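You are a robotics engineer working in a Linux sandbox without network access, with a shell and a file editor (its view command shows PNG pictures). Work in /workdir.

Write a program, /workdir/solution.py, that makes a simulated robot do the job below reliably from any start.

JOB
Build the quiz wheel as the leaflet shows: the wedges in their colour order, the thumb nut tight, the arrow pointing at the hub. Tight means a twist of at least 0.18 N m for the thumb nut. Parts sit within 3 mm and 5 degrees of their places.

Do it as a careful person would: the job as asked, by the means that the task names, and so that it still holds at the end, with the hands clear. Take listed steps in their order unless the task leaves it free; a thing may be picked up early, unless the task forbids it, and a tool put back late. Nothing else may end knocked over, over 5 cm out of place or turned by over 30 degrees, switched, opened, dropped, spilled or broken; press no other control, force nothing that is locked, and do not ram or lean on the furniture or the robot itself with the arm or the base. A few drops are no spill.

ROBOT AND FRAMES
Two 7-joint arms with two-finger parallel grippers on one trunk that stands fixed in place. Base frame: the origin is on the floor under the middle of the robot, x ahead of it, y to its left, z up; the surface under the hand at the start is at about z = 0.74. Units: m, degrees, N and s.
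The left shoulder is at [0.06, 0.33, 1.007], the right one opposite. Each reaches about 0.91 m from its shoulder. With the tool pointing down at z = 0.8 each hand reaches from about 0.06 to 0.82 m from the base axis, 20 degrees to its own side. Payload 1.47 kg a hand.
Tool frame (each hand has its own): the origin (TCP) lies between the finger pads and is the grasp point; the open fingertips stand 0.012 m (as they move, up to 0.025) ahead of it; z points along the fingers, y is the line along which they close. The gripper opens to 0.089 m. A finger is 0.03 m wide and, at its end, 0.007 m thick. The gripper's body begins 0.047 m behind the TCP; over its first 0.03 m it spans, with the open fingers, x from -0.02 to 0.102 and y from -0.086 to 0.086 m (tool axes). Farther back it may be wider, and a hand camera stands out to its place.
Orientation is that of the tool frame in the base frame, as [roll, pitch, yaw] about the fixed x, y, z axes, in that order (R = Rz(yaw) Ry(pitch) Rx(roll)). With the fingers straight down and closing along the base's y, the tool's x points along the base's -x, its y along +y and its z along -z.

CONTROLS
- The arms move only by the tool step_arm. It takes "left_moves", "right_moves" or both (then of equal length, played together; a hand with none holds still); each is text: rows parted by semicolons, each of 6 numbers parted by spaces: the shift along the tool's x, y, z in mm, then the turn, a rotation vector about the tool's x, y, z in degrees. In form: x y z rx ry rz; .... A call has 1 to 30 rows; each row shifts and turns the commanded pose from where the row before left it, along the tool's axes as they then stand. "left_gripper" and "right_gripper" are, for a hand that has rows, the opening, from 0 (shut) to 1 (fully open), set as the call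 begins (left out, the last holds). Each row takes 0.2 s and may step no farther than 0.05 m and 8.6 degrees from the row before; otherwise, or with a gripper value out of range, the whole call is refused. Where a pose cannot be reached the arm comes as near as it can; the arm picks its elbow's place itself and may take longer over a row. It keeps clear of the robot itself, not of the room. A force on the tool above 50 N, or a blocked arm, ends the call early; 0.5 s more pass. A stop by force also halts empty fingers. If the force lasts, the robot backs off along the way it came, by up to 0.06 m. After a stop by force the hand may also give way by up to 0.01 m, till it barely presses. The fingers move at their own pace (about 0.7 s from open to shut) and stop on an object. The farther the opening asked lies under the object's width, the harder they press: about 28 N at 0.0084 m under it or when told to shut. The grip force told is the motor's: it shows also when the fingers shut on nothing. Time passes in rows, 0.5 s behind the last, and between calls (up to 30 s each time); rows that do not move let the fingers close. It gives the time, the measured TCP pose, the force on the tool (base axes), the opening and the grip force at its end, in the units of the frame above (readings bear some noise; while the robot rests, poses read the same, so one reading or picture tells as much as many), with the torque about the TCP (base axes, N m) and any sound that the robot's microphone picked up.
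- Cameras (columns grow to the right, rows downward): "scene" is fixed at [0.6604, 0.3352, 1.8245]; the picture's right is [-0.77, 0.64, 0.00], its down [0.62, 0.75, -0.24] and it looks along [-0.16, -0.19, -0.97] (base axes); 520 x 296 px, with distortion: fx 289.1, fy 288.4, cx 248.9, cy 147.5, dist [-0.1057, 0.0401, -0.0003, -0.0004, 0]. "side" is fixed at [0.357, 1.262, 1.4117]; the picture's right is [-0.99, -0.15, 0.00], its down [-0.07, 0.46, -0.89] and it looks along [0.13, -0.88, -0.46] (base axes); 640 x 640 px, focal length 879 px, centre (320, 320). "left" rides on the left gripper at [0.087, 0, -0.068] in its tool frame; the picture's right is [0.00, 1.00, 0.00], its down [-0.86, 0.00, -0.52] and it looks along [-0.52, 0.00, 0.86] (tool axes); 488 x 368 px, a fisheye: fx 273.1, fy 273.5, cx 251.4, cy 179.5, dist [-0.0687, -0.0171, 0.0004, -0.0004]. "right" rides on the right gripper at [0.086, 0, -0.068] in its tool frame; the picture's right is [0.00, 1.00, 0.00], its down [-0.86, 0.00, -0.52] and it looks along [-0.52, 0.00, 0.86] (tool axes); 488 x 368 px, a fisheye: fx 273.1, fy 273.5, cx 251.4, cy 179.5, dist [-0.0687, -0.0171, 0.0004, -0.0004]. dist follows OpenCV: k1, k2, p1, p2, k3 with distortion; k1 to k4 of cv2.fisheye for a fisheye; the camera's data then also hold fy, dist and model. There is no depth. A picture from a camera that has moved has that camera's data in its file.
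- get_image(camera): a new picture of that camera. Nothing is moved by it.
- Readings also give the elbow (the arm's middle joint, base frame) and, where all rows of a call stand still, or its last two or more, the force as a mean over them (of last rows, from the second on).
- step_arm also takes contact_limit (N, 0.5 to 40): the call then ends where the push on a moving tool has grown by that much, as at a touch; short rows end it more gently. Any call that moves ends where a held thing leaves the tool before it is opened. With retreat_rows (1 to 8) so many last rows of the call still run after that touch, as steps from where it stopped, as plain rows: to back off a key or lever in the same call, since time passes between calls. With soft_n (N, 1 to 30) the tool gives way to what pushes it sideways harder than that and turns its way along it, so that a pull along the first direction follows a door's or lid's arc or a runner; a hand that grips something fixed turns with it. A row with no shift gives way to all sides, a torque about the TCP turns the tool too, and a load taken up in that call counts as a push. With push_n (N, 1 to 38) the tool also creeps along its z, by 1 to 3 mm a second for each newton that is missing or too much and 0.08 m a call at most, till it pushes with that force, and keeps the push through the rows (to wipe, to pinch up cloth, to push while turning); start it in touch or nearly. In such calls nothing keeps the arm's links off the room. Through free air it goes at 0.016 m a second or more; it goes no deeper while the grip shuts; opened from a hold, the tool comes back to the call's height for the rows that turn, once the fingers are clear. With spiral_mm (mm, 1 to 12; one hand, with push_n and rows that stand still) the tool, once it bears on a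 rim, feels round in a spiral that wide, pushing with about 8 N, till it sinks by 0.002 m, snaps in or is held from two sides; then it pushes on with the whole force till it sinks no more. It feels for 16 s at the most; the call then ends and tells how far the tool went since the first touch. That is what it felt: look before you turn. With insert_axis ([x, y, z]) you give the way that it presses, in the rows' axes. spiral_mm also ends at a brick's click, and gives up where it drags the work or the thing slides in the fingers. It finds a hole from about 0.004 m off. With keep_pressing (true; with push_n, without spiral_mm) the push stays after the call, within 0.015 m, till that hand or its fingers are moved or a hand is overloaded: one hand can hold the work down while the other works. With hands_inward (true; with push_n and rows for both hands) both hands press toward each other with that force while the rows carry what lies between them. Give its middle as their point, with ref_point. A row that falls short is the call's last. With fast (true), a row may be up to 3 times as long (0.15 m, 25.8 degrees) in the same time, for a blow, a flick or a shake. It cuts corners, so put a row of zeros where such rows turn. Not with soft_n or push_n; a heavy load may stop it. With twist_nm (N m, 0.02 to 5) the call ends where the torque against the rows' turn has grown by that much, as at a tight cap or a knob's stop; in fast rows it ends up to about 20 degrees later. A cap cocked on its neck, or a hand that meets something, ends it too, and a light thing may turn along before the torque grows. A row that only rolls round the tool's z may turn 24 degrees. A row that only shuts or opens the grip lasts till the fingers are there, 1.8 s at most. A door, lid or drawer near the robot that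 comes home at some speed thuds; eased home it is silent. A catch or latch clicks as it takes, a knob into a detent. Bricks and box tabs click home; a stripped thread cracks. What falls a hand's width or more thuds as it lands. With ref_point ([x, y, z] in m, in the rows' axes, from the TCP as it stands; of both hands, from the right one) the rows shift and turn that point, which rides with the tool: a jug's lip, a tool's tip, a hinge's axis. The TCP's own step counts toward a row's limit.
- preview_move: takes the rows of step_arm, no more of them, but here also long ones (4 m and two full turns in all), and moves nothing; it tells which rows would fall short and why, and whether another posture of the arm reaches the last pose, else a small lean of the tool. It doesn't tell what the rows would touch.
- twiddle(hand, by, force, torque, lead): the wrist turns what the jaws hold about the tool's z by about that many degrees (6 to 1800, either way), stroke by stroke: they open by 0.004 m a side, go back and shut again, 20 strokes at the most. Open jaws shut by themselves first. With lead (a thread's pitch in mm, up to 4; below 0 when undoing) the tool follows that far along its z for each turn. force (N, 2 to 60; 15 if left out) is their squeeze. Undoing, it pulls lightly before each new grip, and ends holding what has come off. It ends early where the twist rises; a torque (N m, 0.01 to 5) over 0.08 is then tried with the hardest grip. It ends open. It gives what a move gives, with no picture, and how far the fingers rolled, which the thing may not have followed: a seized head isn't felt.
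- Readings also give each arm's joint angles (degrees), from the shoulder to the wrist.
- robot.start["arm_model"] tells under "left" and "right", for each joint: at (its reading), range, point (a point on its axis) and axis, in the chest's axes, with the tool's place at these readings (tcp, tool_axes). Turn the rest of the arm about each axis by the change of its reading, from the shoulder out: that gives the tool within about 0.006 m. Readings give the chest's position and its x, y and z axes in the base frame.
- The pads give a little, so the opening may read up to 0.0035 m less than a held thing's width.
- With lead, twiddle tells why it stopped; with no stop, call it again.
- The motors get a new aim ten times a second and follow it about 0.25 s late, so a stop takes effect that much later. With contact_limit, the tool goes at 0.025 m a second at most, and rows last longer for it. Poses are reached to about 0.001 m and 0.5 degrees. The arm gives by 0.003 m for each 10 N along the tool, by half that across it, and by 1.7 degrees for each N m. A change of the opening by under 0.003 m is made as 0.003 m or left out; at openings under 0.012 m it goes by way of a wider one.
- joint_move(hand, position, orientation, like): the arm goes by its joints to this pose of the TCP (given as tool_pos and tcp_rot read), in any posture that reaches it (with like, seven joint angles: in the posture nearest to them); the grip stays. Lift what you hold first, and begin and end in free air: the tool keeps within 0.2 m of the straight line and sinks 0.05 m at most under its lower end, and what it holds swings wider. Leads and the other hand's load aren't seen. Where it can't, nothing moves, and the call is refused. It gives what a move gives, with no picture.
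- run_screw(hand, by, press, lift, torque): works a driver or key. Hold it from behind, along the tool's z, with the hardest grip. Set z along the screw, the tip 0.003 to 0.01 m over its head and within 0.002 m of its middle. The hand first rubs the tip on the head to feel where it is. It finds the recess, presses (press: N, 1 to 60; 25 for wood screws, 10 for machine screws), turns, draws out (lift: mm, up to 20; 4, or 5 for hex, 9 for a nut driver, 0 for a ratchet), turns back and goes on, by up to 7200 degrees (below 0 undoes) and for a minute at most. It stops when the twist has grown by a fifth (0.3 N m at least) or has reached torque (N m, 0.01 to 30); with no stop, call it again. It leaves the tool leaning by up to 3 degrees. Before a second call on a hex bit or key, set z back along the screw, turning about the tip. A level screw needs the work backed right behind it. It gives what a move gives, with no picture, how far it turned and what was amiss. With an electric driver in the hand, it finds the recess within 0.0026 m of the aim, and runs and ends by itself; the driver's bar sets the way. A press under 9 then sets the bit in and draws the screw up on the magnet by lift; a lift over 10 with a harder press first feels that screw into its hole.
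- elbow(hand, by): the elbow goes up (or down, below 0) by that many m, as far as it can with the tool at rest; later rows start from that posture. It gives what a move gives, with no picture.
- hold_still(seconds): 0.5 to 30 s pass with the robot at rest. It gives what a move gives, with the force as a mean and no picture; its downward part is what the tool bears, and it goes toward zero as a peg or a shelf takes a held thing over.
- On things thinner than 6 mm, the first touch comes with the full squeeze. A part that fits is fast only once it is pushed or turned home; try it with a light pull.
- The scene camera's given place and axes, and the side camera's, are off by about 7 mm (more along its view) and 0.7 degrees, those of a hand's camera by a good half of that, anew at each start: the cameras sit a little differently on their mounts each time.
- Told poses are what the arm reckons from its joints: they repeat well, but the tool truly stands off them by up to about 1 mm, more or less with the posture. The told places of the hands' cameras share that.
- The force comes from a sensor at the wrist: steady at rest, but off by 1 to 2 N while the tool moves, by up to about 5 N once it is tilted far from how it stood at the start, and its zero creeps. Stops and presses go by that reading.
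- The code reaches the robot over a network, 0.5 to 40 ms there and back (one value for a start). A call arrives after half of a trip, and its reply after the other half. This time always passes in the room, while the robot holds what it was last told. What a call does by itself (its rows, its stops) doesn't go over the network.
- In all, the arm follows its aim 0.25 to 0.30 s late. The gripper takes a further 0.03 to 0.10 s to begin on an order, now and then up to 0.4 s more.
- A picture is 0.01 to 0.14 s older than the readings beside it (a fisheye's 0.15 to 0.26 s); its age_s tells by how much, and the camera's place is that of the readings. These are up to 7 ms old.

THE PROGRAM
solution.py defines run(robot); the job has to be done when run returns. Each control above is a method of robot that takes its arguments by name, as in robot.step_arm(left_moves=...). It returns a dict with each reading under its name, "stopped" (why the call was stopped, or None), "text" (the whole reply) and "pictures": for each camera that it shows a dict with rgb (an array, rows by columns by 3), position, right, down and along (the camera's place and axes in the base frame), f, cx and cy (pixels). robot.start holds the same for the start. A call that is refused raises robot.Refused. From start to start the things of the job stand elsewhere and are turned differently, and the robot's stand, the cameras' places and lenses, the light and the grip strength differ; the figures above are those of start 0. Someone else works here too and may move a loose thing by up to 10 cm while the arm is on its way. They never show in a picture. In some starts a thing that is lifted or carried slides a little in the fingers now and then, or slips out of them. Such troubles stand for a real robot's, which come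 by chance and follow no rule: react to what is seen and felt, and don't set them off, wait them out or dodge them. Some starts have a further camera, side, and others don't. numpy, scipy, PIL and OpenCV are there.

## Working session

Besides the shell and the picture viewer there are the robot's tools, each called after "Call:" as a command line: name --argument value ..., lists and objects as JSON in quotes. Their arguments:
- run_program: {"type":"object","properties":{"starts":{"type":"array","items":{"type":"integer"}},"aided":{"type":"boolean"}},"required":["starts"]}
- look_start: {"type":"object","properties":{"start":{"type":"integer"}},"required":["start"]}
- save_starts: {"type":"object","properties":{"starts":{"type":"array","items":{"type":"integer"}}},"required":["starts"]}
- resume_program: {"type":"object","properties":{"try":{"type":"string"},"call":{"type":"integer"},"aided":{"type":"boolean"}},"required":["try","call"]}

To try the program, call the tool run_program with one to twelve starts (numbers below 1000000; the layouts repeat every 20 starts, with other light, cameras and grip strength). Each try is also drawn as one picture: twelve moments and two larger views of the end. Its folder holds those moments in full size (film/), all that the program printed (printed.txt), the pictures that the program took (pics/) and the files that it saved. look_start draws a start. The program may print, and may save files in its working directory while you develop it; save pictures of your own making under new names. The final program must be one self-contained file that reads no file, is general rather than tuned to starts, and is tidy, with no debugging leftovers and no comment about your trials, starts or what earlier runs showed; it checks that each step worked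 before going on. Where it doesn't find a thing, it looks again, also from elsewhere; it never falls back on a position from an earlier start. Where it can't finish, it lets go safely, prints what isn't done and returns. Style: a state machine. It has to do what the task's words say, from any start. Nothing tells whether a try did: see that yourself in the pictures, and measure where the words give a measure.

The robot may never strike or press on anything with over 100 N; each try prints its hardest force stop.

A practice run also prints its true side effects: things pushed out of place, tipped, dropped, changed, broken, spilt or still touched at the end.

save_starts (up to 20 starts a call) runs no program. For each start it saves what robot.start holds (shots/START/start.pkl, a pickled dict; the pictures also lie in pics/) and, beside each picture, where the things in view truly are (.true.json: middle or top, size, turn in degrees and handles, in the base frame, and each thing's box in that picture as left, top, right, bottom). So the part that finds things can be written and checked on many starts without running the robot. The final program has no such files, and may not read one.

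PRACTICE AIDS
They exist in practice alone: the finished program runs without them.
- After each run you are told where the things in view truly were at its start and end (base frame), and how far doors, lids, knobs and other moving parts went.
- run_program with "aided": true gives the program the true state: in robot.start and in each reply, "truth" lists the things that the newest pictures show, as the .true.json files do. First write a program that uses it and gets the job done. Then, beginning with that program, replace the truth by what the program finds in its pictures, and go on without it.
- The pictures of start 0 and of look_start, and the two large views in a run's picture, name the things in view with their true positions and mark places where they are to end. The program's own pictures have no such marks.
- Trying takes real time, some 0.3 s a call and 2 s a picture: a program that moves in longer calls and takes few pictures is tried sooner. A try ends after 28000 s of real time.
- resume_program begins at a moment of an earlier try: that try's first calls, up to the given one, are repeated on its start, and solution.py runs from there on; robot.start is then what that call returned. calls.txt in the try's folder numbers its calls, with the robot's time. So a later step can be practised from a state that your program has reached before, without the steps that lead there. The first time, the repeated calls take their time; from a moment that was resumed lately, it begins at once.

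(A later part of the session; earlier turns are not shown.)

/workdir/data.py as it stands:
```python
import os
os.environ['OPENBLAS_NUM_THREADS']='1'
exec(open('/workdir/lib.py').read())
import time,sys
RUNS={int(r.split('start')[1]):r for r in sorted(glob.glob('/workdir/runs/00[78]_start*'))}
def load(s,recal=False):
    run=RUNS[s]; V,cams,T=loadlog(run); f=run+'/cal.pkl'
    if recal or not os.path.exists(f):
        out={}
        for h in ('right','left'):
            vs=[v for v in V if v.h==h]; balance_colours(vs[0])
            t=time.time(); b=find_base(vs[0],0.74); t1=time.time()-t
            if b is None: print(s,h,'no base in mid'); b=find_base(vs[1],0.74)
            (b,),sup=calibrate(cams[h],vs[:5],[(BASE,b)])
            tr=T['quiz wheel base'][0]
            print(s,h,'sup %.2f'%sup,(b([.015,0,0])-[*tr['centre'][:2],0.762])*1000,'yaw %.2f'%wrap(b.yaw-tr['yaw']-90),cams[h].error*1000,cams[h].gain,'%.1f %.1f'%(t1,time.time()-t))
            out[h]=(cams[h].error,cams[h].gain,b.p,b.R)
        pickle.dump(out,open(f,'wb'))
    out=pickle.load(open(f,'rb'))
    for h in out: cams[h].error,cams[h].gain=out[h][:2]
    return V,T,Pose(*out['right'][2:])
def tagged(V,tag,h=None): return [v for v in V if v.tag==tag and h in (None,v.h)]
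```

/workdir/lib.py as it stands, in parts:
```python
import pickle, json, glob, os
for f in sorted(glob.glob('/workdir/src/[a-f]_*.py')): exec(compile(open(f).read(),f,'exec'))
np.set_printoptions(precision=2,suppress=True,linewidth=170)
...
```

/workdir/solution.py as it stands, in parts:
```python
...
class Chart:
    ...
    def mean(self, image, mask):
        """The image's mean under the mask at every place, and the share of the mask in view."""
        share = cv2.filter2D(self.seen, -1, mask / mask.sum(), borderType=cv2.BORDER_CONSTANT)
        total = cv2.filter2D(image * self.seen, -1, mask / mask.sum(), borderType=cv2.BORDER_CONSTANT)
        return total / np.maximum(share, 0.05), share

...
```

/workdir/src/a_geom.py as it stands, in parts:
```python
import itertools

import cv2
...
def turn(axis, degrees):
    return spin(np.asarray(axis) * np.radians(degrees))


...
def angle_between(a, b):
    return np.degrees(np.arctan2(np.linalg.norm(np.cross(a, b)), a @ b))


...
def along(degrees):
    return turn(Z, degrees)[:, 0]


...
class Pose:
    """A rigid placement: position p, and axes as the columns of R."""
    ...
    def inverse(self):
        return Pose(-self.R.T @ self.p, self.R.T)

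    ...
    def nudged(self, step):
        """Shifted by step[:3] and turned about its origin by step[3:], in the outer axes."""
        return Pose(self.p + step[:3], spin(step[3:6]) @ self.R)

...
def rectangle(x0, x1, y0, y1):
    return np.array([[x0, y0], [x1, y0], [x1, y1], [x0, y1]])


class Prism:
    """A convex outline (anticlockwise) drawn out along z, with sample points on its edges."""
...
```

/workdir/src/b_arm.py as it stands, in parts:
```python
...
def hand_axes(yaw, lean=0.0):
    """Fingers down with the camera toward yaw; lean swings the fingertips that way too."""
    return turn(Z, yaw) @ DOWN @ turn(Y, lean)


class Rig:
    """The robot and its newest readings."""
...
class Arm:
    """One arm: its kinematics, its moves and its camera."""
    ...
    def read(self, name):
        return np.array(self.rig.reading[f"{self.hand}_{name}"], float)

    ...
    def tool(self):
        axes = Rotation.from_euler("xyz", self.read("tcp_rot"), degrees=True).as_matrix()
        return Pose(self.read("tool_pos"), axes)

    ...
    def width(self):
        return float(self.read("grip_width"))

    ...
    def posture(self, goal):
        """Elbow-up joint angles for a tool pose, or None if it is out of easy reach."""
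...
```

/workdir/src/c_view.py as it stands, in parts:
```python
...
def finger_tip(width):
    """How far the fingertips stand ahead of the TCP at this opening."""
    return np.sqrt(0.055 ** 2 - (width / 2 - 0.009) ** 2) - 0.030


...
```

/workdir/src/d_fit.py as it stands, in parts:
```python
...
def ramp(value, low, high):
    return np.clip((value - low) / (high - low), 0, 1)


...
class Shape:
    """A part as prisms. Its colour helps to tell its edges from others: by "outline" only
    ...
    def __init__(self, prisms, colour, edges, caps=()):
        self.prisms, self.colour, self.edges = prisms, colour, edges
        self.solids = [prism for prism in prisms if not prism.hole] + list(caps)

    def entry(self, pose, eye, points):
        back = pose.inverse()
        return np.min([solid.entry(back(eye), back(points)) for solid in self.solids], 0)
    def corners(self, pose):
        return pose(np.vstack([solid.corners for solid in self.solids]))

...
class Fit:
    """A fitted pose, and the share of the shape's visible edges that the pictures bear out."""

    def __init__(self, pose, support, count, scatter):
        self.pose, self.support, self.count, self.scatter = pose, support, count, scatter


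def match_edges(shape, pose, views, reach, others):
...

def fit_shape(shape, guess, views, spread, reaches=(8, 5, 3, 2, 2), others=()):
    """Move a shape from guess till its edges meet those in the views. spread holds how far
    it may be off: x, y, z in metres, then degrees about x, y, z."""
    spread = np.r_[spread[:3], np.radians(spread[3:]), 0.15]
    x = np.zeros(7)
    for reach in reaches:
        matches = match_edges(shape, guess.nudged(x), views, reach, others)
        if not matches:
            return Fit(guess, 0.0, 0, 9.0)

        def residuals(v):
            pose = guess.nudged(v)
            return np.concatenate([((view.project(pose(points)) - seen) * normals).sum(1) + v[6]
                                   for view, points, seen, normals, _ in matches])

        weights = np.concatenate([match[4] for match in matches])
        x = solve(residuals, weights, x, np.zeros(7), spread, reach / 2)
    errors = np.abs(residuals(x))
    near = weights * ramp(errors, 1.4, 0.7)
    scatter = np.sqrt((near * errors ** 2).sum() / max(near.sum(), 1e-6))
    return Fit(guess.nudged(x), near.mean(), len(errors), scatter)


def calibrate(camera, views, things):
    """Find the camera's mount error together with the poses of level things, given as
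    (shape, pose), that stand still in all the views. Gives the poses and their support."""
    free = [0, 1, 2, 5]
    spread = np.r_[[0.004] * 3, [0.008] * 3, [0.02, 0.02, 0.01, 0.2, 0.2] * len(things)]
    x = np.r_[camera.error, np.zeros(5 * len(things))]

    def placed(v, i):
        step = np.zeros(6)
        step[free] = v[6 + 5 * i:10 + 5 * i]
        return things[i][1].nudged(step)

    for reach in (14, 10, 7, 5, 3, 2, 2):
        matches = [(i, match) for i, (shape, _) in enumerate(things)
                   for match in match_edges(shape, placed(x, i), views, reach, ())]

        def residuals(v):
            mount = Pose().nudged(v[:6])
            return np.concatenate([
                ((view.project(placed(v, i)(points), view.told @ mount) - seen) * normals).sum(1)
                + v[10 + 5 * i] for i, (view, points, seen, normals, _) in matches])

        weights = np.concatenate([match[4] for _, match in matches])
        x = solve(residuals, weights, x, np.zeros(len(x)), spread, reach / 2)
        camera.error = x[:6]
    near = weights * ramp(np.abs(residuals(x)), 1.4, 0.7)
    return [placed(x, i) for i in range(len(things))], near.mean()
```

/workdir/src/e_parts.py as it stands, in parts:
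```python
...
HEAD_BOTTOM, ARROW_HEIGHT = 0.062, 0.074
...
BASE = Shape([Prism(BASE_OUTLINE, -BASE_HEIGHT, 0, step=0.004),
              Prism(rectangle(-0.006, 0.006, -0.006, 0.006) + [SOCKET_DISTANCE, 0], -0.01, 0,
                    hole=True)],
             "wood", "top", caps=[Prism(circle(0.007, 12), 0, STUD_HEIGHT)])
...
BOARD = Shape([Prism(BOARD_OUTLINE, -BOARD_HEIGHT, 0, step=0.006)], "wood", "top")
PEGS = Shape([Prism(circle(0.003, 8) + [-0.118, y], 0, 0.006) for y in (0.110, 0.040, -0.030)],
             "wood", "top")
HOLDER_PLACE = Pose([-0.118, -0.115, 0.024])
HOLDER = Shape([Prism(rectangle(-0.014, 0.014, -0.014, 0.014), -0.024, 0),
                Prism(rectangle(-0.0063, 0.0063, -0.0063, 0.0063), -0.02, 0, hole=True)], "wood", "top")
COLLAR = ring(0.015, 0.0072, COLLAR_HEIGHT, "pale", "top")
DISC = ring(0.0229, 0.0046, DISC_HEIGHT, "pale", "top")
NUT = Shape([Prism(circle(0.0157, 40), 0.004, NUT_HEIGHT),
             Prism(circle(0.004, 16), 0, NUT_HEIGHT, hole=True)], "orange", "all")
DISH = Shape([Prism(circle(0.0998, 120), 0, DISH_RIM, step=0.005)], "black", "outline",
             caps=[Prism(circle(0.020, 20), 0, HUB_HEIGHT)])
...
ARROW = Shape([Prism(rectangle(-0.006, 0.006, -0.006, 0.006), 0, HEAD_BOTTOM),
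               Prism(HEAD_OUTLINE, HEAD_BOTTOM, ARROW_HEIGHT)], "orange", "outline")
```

View /workdir/v/a.png

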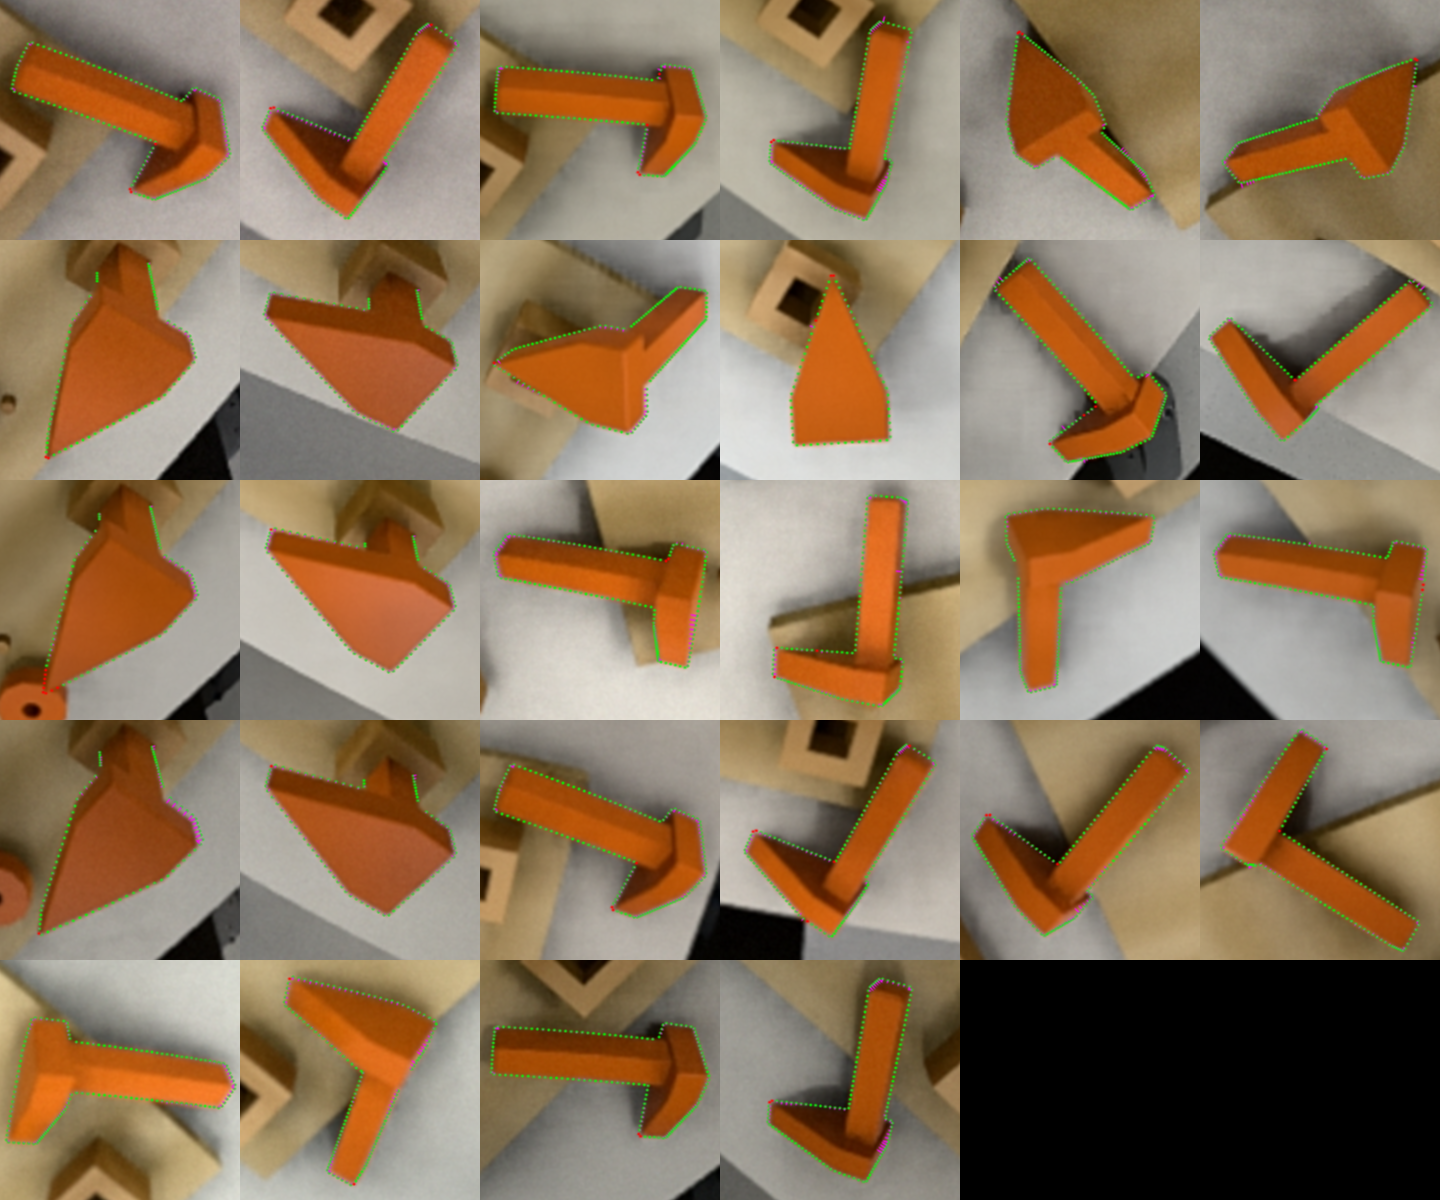

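```bash
cd /workdir
python3 - <<'E'
s=open('src/d_fit.py').read()
s=s.replace('''def fit_shape(shape, guess, views, spread, reaches=(8, 5, 3, 2, 2), others=()):
    """Move a shape from guess till its edges meet those in the views. spread holds how far
    it may be off: x, y, z in metres, then degrees about x, y, z."""
    spread = np.r_[spread[:3], np.radians(spread[3:]), 0.15]
    x = np.zeros(7)
    for reach in reaches:
        matches = match_edges(shape, guess.nudged(x), views, reach, others)
        if not matches:
            return Fit(guess, 0.0, 0, 9.0)

        def residuals(v):
            pose = guess.nudged(v)
''','''def fit_shape(shape, guess, views, spread, reaches=(8, 5, 3, 2, 2), others=(), axes=np.eye(3)):
    """Move a shape from guess till its edges meet those in the views. spread holds how far
    it may be off: metres along the three axes, then degrees about them."""
    spread = np.r_[spread[:3], np.radians(spread[3:]), 0.15]
    x = np.zeros(7)

    def placed(v):
        return guess.nudged(np.r_[axes @ v[:3], axes @ v[3:6]])

    for reach in reaches:
        matches = match_edges(shape, placed(x), views, reach, others)
        if not matches:
            return Fit(guess, 0.0, 0)

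        def residuals(v):
            pose = placed(v)
''')
s=s.replace('''    errors = np.abs(residuals(x))
    near = weights * ramp(errors, 1.4, 0.7)
    scatter = np.sqrt((near * errors ** 2).sum() / max(near.sum(), 1e-6))
    return Fit(guess.nudged(x), near.mean(), len(errors), scatter)
''','''    near = weights * ramp(np.abs(residuals(x)), 1.4, 0.7)
    return Fit(placed(x), near.mean(), len(near))
''')
s=s.replace('''    def __init__(self, pose, support, count, scatter):
        self.pose, self.support, self.count, self.scatter = pose, support, count, scatter''','''    def __init__(self, pose, support, count):
        self.pose, self.support, self.count = pose, support, count''')
open('src/d_fit.py','w').write(s)
E
cat > src/g_plan.py <<'E'


# ---------------------------------------------------------------- choosing a grip

@functools.lru_cache(maxsize=None)
def hand_shape(width, opening):
    """The room that a hand sweeps as its fingers close from opening to width."""
    inner, outer, tip = width / 2, opening / 2, finger_tip(width)
    fingers = [(0.012, 0.007, 0.0, 0.003), (0.015, 0.008, 0.003, 0.019), (0.017, 0.016, 0.019, 0.048)]
    prisms = [Prism(rectangle(-x, x, *sorted((side * inner, side * (outer + thick)))),
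                    tip - back, tip - front, step=0.005)
              for x, thick, front, back in fingers for side in (-1, 1)]
    body = [(rectangle(-0.020, 0.020, -outer - 0.04, outer + 0.04), -0.077, tip - 0.048),
            (rectangle(0.020, 0.108, -0.025, 0.025), -0.16, -0.047),
            (rectangle(-0.048, 0.048, -0.06, 0.06), -0.25, -0.077)]
    return Shape(prisms + [Prism(*block, step=0.015) for block in body], None, None)


def clearance(shape, pose, other, other_pose):
    """Roughly the least distance between two shapes; negative where they overlap."""
    least = 0.03
    for a, b, relation in ((shape, other, other_pose.inverse() @ pose),
                           (other, shape, pose.inverse() @ other_pose)):
        points = relation(a.cloud)
        for solid in b.solids:
            low, high = solid.corners.min(0) - 0.03, solid.corners.max(0) + 0.03
            near = points[((points > low) & (points < high)).all(1)]
            if len(near):
                least = min(least, -solid.depth(near).max())
    return least


def crowding(hand, tool, obstacles):
    """A cost for how near the hand comes to the obstacles; inf if it would touch one."""
    cost = 0.0
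    for shape, pose in obstacles:
        gap = clearance(hand, tool, shape, pose)
        if gap < 0.0004:
            return np.inf
        cost += 1.5 * ramp(gap, 0.005, 0.0) ** 2
    return cost


def strain(arm, tool):
    """A cost for leaning the hand, and for turning it near the last joint's limit."""
    return (angle_between(tool.R[:, 2], -Z) / 30) ** 2 + (arm.roll(tool) / 130) ** 4


def cheapest(options, further_cost, patience=80):
    """The best of (cost, option) pairs and its cost, after adding a cost that is slow to find."""
    best, least = None, np.inf
    for cost, option in sorted(options, key=lambda pair: pair[0]):
        patience -= best is not None
        if cost >= least or patience < 0:
            break
        total = cost + further_cost(option)
        if total < least:
            best, least = option, total
    return best, least


class Grip:
    """A way to take a part: the fingertips' pose in the part's frame, and the widths."""

    def __init__(self, tips, width, slack, cost, kind="round"):
        self.tool = tips @ Pose(-finger_tip(width) * Z)
        self.width, self.opening, self.kind = width, width + 2 * slack, kind
        self.cost = cost + (0.007 - slack) * 200

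    @property
    def hand(self):
        return hand_shape(self.width, self.opening)


def round_grips(width, height, pitches=(0,), yaws=range(0, 360, 15)):
    """Grips across something round, with the fingertips' lowest corner at that height."""
    grips = []
    for yaw, pitch, slack in itertools.product(yaws, pitches, (0.007, 0.0035)):
        axes = hand_axes(yaw, pitch)
        aside = -0.005 * np.sign(pitch) * along(yaw)
        lift = 0.008 * np.sin(np.radians(abs(pitch)))
        grips.append(Grip(Pose(aside + (height + lift) * Z, axes), width, slack,
                          (pitch / 18) ** 2 + 0.5 * (pitch != 0)))
    return grips


def head_grips():
    """Grips on the two parallel flanks of the arrow's head."""
    middle = np.array([-0.001, 0, HEAD_BOTTOM + 0.006])
    return [Grip(Pose(middle, hand_axes(yaw, pitch)) @ Pose(0.012 * Z), 0.028, slack,
                 (pitch / 40) ** 2, "head")
            for yaw in (0, 180) for pitch in range(-40, 41, 10) for slack in (0.007, 0.0035)]


def post_grips():
    """Grips across the arrow's post, which leave the head free for the other hand."""
    grips = []
    for side, roll, pitch, flip, height, depth, slack in itertools.product(
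            range(0, 360, 90), (-20, -10, 0, 10, 20), (-15, 0, 15, 30), (0, 180),
            (0.012, 0.021, 0.030), (0.006, 0.003), (0.007, 0.0035)):
        axes = turn(Z, side + roll) @ turn(Y, 90 - pitch) @ turn(Z, flip)
        cost = (roll / 16) ** 2 + (pitch / 40) ** 2 + abs(height - 0.021) * 40 + (0.006 - depth) * 300
        grips.append(Grip(Pose(height * Z, axes) @ Pose(depth * Z), 0.012, slack, cost, "post"))
    return grips
E
python3 - <<'E'
s=open('/workdir/src/a_geom.py').read()
s=s.replace("import itertools\n","import enum\nimport functools\nimport itertools\n")
open('/workdir/src/a_geom.py','w').write(s)
s=open('/workdir/src/d_fit.py').read()
s=s.replace('''        self.solids = [prism for prism in prisms if not prism.hole] + list(caps)
''','''        self.solids = [prism for prism in prisms if not prism.hole] + list(caps)
        self.cloud = np.vstack([part for solid in self.solids
                                for part in (solid.corners, solid.points[~solid.upright])])
''')
open('/workdir/src/d_fit.py','w').write(s)
s=open('/workdir/lib.py').read()
s=s.replace("[a-f]_*.py","[a-g]_*.py")
open('/workdir/lib.py','w').write(s)
E
cat > t11.py <<'E'
exec(open('data.py').read())
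W={s:{k:Pose(*v) if isinstance(v,tuple) else v for k,v in w.items()} for s,w in pickle.load(open('world.pkl','rb')).items()}
SH={'bearing collar':COLLAR,'hub disc':DISC,'thumb nut':NUT,'wheel dish':DISH,'arrow pointer':ARROW}
G={'bearing collar':round_grips(.03,.002,(0,-12,12,-24,24)),'hub disc':round_grips(.046,.0016,(0,-12,12)),'thumb nut':round_grips(.0315,.005),'wheel dish':round_grips(.04,.014),'arrow pointer':head_grips()+post_grips()}
TABLE=Shape([Prism(rectangle(-1,2,-2,2),-.2,0,step=9)],None,None)
for s,w in W.items():
    class R: start=pickle.load(open(f'shots/{s}/start.pkl','rb'))
    arm=Arm(Rig(R),'right'); order=['bearing collar','wheel dish','hub disc','thumb nut','arrow pointer']
    for i,n in enumerate(order):
        obs=[(TABLE,Pose(w['table']*Z)),(BOARD,w['board']),(PEGS,w['board']),(HOLDER,w['board']@HOLDER_PLACE),(BASE,w['base'])]+[(SH[k],w[k]) for k in order[i+1:]]
        t=time.time(); p=w[n]
        opts=[(g.cost+strain(arm,p@g.tool),g) for g in G[n] if (p.R@g.tool.R[:,2])[2]<-0.55]
        def fc(g):
            c=crowding(g.hand,p@g.tool,obs)
            return c if c<np.inf and arm.posture(p@g.tool) is not None else np.inf
        g,c=cheapest(opts,fc)
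        if g is None: print(s,n,'NONE'); continue
        T=p@g.tool
        if c>1.2 or 'arrow' in n: print(s,n,'tilt %.0f'%p.tilt,g.kind,'cost %.1f (%.1f) lean %.0f roll %.0f open %.0f'%(c,g.cost,180-T.tilt,arm.roll(T),(g.opening-g.width)*1000),'cam.z %.2f appr'%g.tool.R[2,0],g.tool.R[:,2],g.tool([0,0,finger_tip(g.width)])*1000,'%.1fs'%(time.time()-t))
E
python3 t11.py
```

```text
0 hub disc tilt 32 round cost 1.8 (0.9) lean 20 roll 72 open 14 cam.z 0.21 appr [ 0.    0.21 -0.98] [-0.   -5.    3.26] 0.2s
0 arrow pointer tilt 100 post cost 4.2 (3.5) lean 10 roll 21 open 7 cam.z -1.00 appr [0.34 0.94 0.  ] [ 1.03  2.82 30.  ] 0.5s
1 bearing collar tilt 45 round cost 2.9 (0.9) lean 33 roll -107 open 14 cam.z -0.21 appr [-0.1   0.18 -0.98] [ 2.5  -4.33  3.66] 0.1s
1 hub disc tilt 2 round cost 1.2 (0.0) lean 2 roll 61 open 14 cam.z 0.00 appr [ 0.  0. -1.] [0.  0.  1.6] 0.3s
1 arrow pointer tilt 96 post cost 4.0 (2.8) lean 6 roll 39 open 14 cam.z -1.00 appr [0.34 0.94 0.  ] [ 1.03  2.82 30.  ] 0.5s
2 arrow pointer tilt 59 head cost 1.4 (1.0) lean 19 roll -11 open 14 cam.z 0.64 appr [ 0.64  0.   -0.77] [ 6.71  0.   58.81] 0.2s
3 bearing collar tilt 43 round cost 3.0 (0.9) lean 31 roll -103 open 14 cam.z -0.21 appr [-0.05  0.2  -0.98] [ 1.29 -4.83  3.66] 0.2s
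3 arrow pointer tilt 2 head cost 0.1 (0.0) lean 2 roll -75 open 14 cam.z 0.00 appr [ 0.  0. -1.] [-1.  0. 56.] 0.0s
4 hub disc tilt 30 round cost 1.5 (0.9) lean 18 roll -14 open 14 cam.z -0.21 appr [-0.21  0.   -0.98] [5.   0.   3.26] 0.2s
4 arrow pointer tilt 28 head cost 0.3 (0.2) lean 8 roll 48 open 14 cam.z 0.34 appr [ 0.34  0.   -0.94] [ 3.1   0.   56.72] 0.1s
5 bearing collar tilt 43 round cost 2.2 (0.9) lean 31 roll -27 open 14 cam.z -0.21 appr [-0.21  0.   -0.98] [5.   0.   3.66] 0.2s
5 arrow pointer tilt 83 post cost 2.2 (1.7) lean 14 roll 0 open 14 cam.z -1.00 appr [0.17 0.98 0.  ] [ 0.52  2.95 30.  ] 0.4s
7 bearing collar tilt 45 round cost 2.4 (0.9) lean 33 roll -32 open 14 cam.z -0.21 appr [-0.21  0.   -0.98] [5.   0.   3.66] 0.2s
7 hub disc tilt 29 round cost 1.7 (0.9) lean 17 roll -19 open 14 cam.z -0.21 appr [-0.21  0.   -0.98] [5.   0.   3.26] 0.3s
7 arrow pointer tilt 1 head cost 0.1 (0.0) lean 1 roll -78 open 14 cam.z 0.00 appr [ 0.  0. -1.] [-1.  0. 56.] 0.0s
8 arrow pointer tilt 72 post cost 1.7 (1.0) lean 21 roll 46 open 14 cam.z -0.97 appr [ 0.    0.97 -0.26] [ 0.    2.9  20.22] 0.3s
10 hub disc tilt 32 round cost 2.3 (0.9) lean 20 roll -116 open 14 cam.z -0.21 appr [ 0.    0.21 -0.98] [-0.   -5.    3.26] 0.3s
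10 arrow pointer tilt 71 post cost 2.7 (1.0) lean 21 roll -48 open 14 cam.z 0.97 appr [ 0.    0.97 -0.26] [ 0.    2.9  20.22] 1.2s
11 bearing collar tilt 42 round cost 2.0 (0.9) lean 30 roll -57 open 14 cam.z -0.21 appr [-0.18  0.1  -0.98] [ 4.33 -2.5   3.66] 0.1s
11 arrow pointer tilt 1 head cost 0.1 (0.0) lean 1 roll -81 open 14 cam.z 0.00 appr [ 0.  0. -1.] [-1.  0. 56.] 0.0s
12 arrow pointer tilt 96 post cost 4.1 (2.8) lean 6 roll 24 open 14 cam.z -1.00 appr [0.34 0.94 0.  ] [ 1.03  2.82 30.  ] 0.4s
15 bearing collar tilt 43 round cost 2.3 (0.9) lean 31 roll -21 open 14 cam.z -0.21 appr [-0.21  0.   -0.98] [5.   0.   3.66] 0.2s
15 arrow pointer tilt 89 post cost 3.4 (2.5) lean 10 roll -79 open 14 cam.z -1.00 appr [0.34 0.94 0.  ] [ 1.03  2.82 21.  ] 0.5s
16 hub disc tilt 26 round cost 1.8 (0.9) lean 14 roll -43 open 14 cam.z -0.21 appr [-0.21  0.   -0.98] [5.   0.   3.26] 0.2s
16 arrow pointer tilt 71 post cost 8.1 (3.7) lean 46 roll 52 open 7 cam.z 0.97 appr [ 0.91 -0.33 -0.26] [ 2.72 -0.99 29.22] 0.5s
17 bearing collar tilt 1 round cost 1.2 (0.0) lean 1 roll -26 open 14 cam.z 0.00 appr [ 0.  0. -1.] [0. 0. 2.] 0.2s
17 arrow pointer tilt 97 post cost 3.6 (2.5) lean 14 roll 34 open 7 cam.z -0.97 appr [0.17 0.95 0.26] [ 0.5   2.85 12.78] 0.4s
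```

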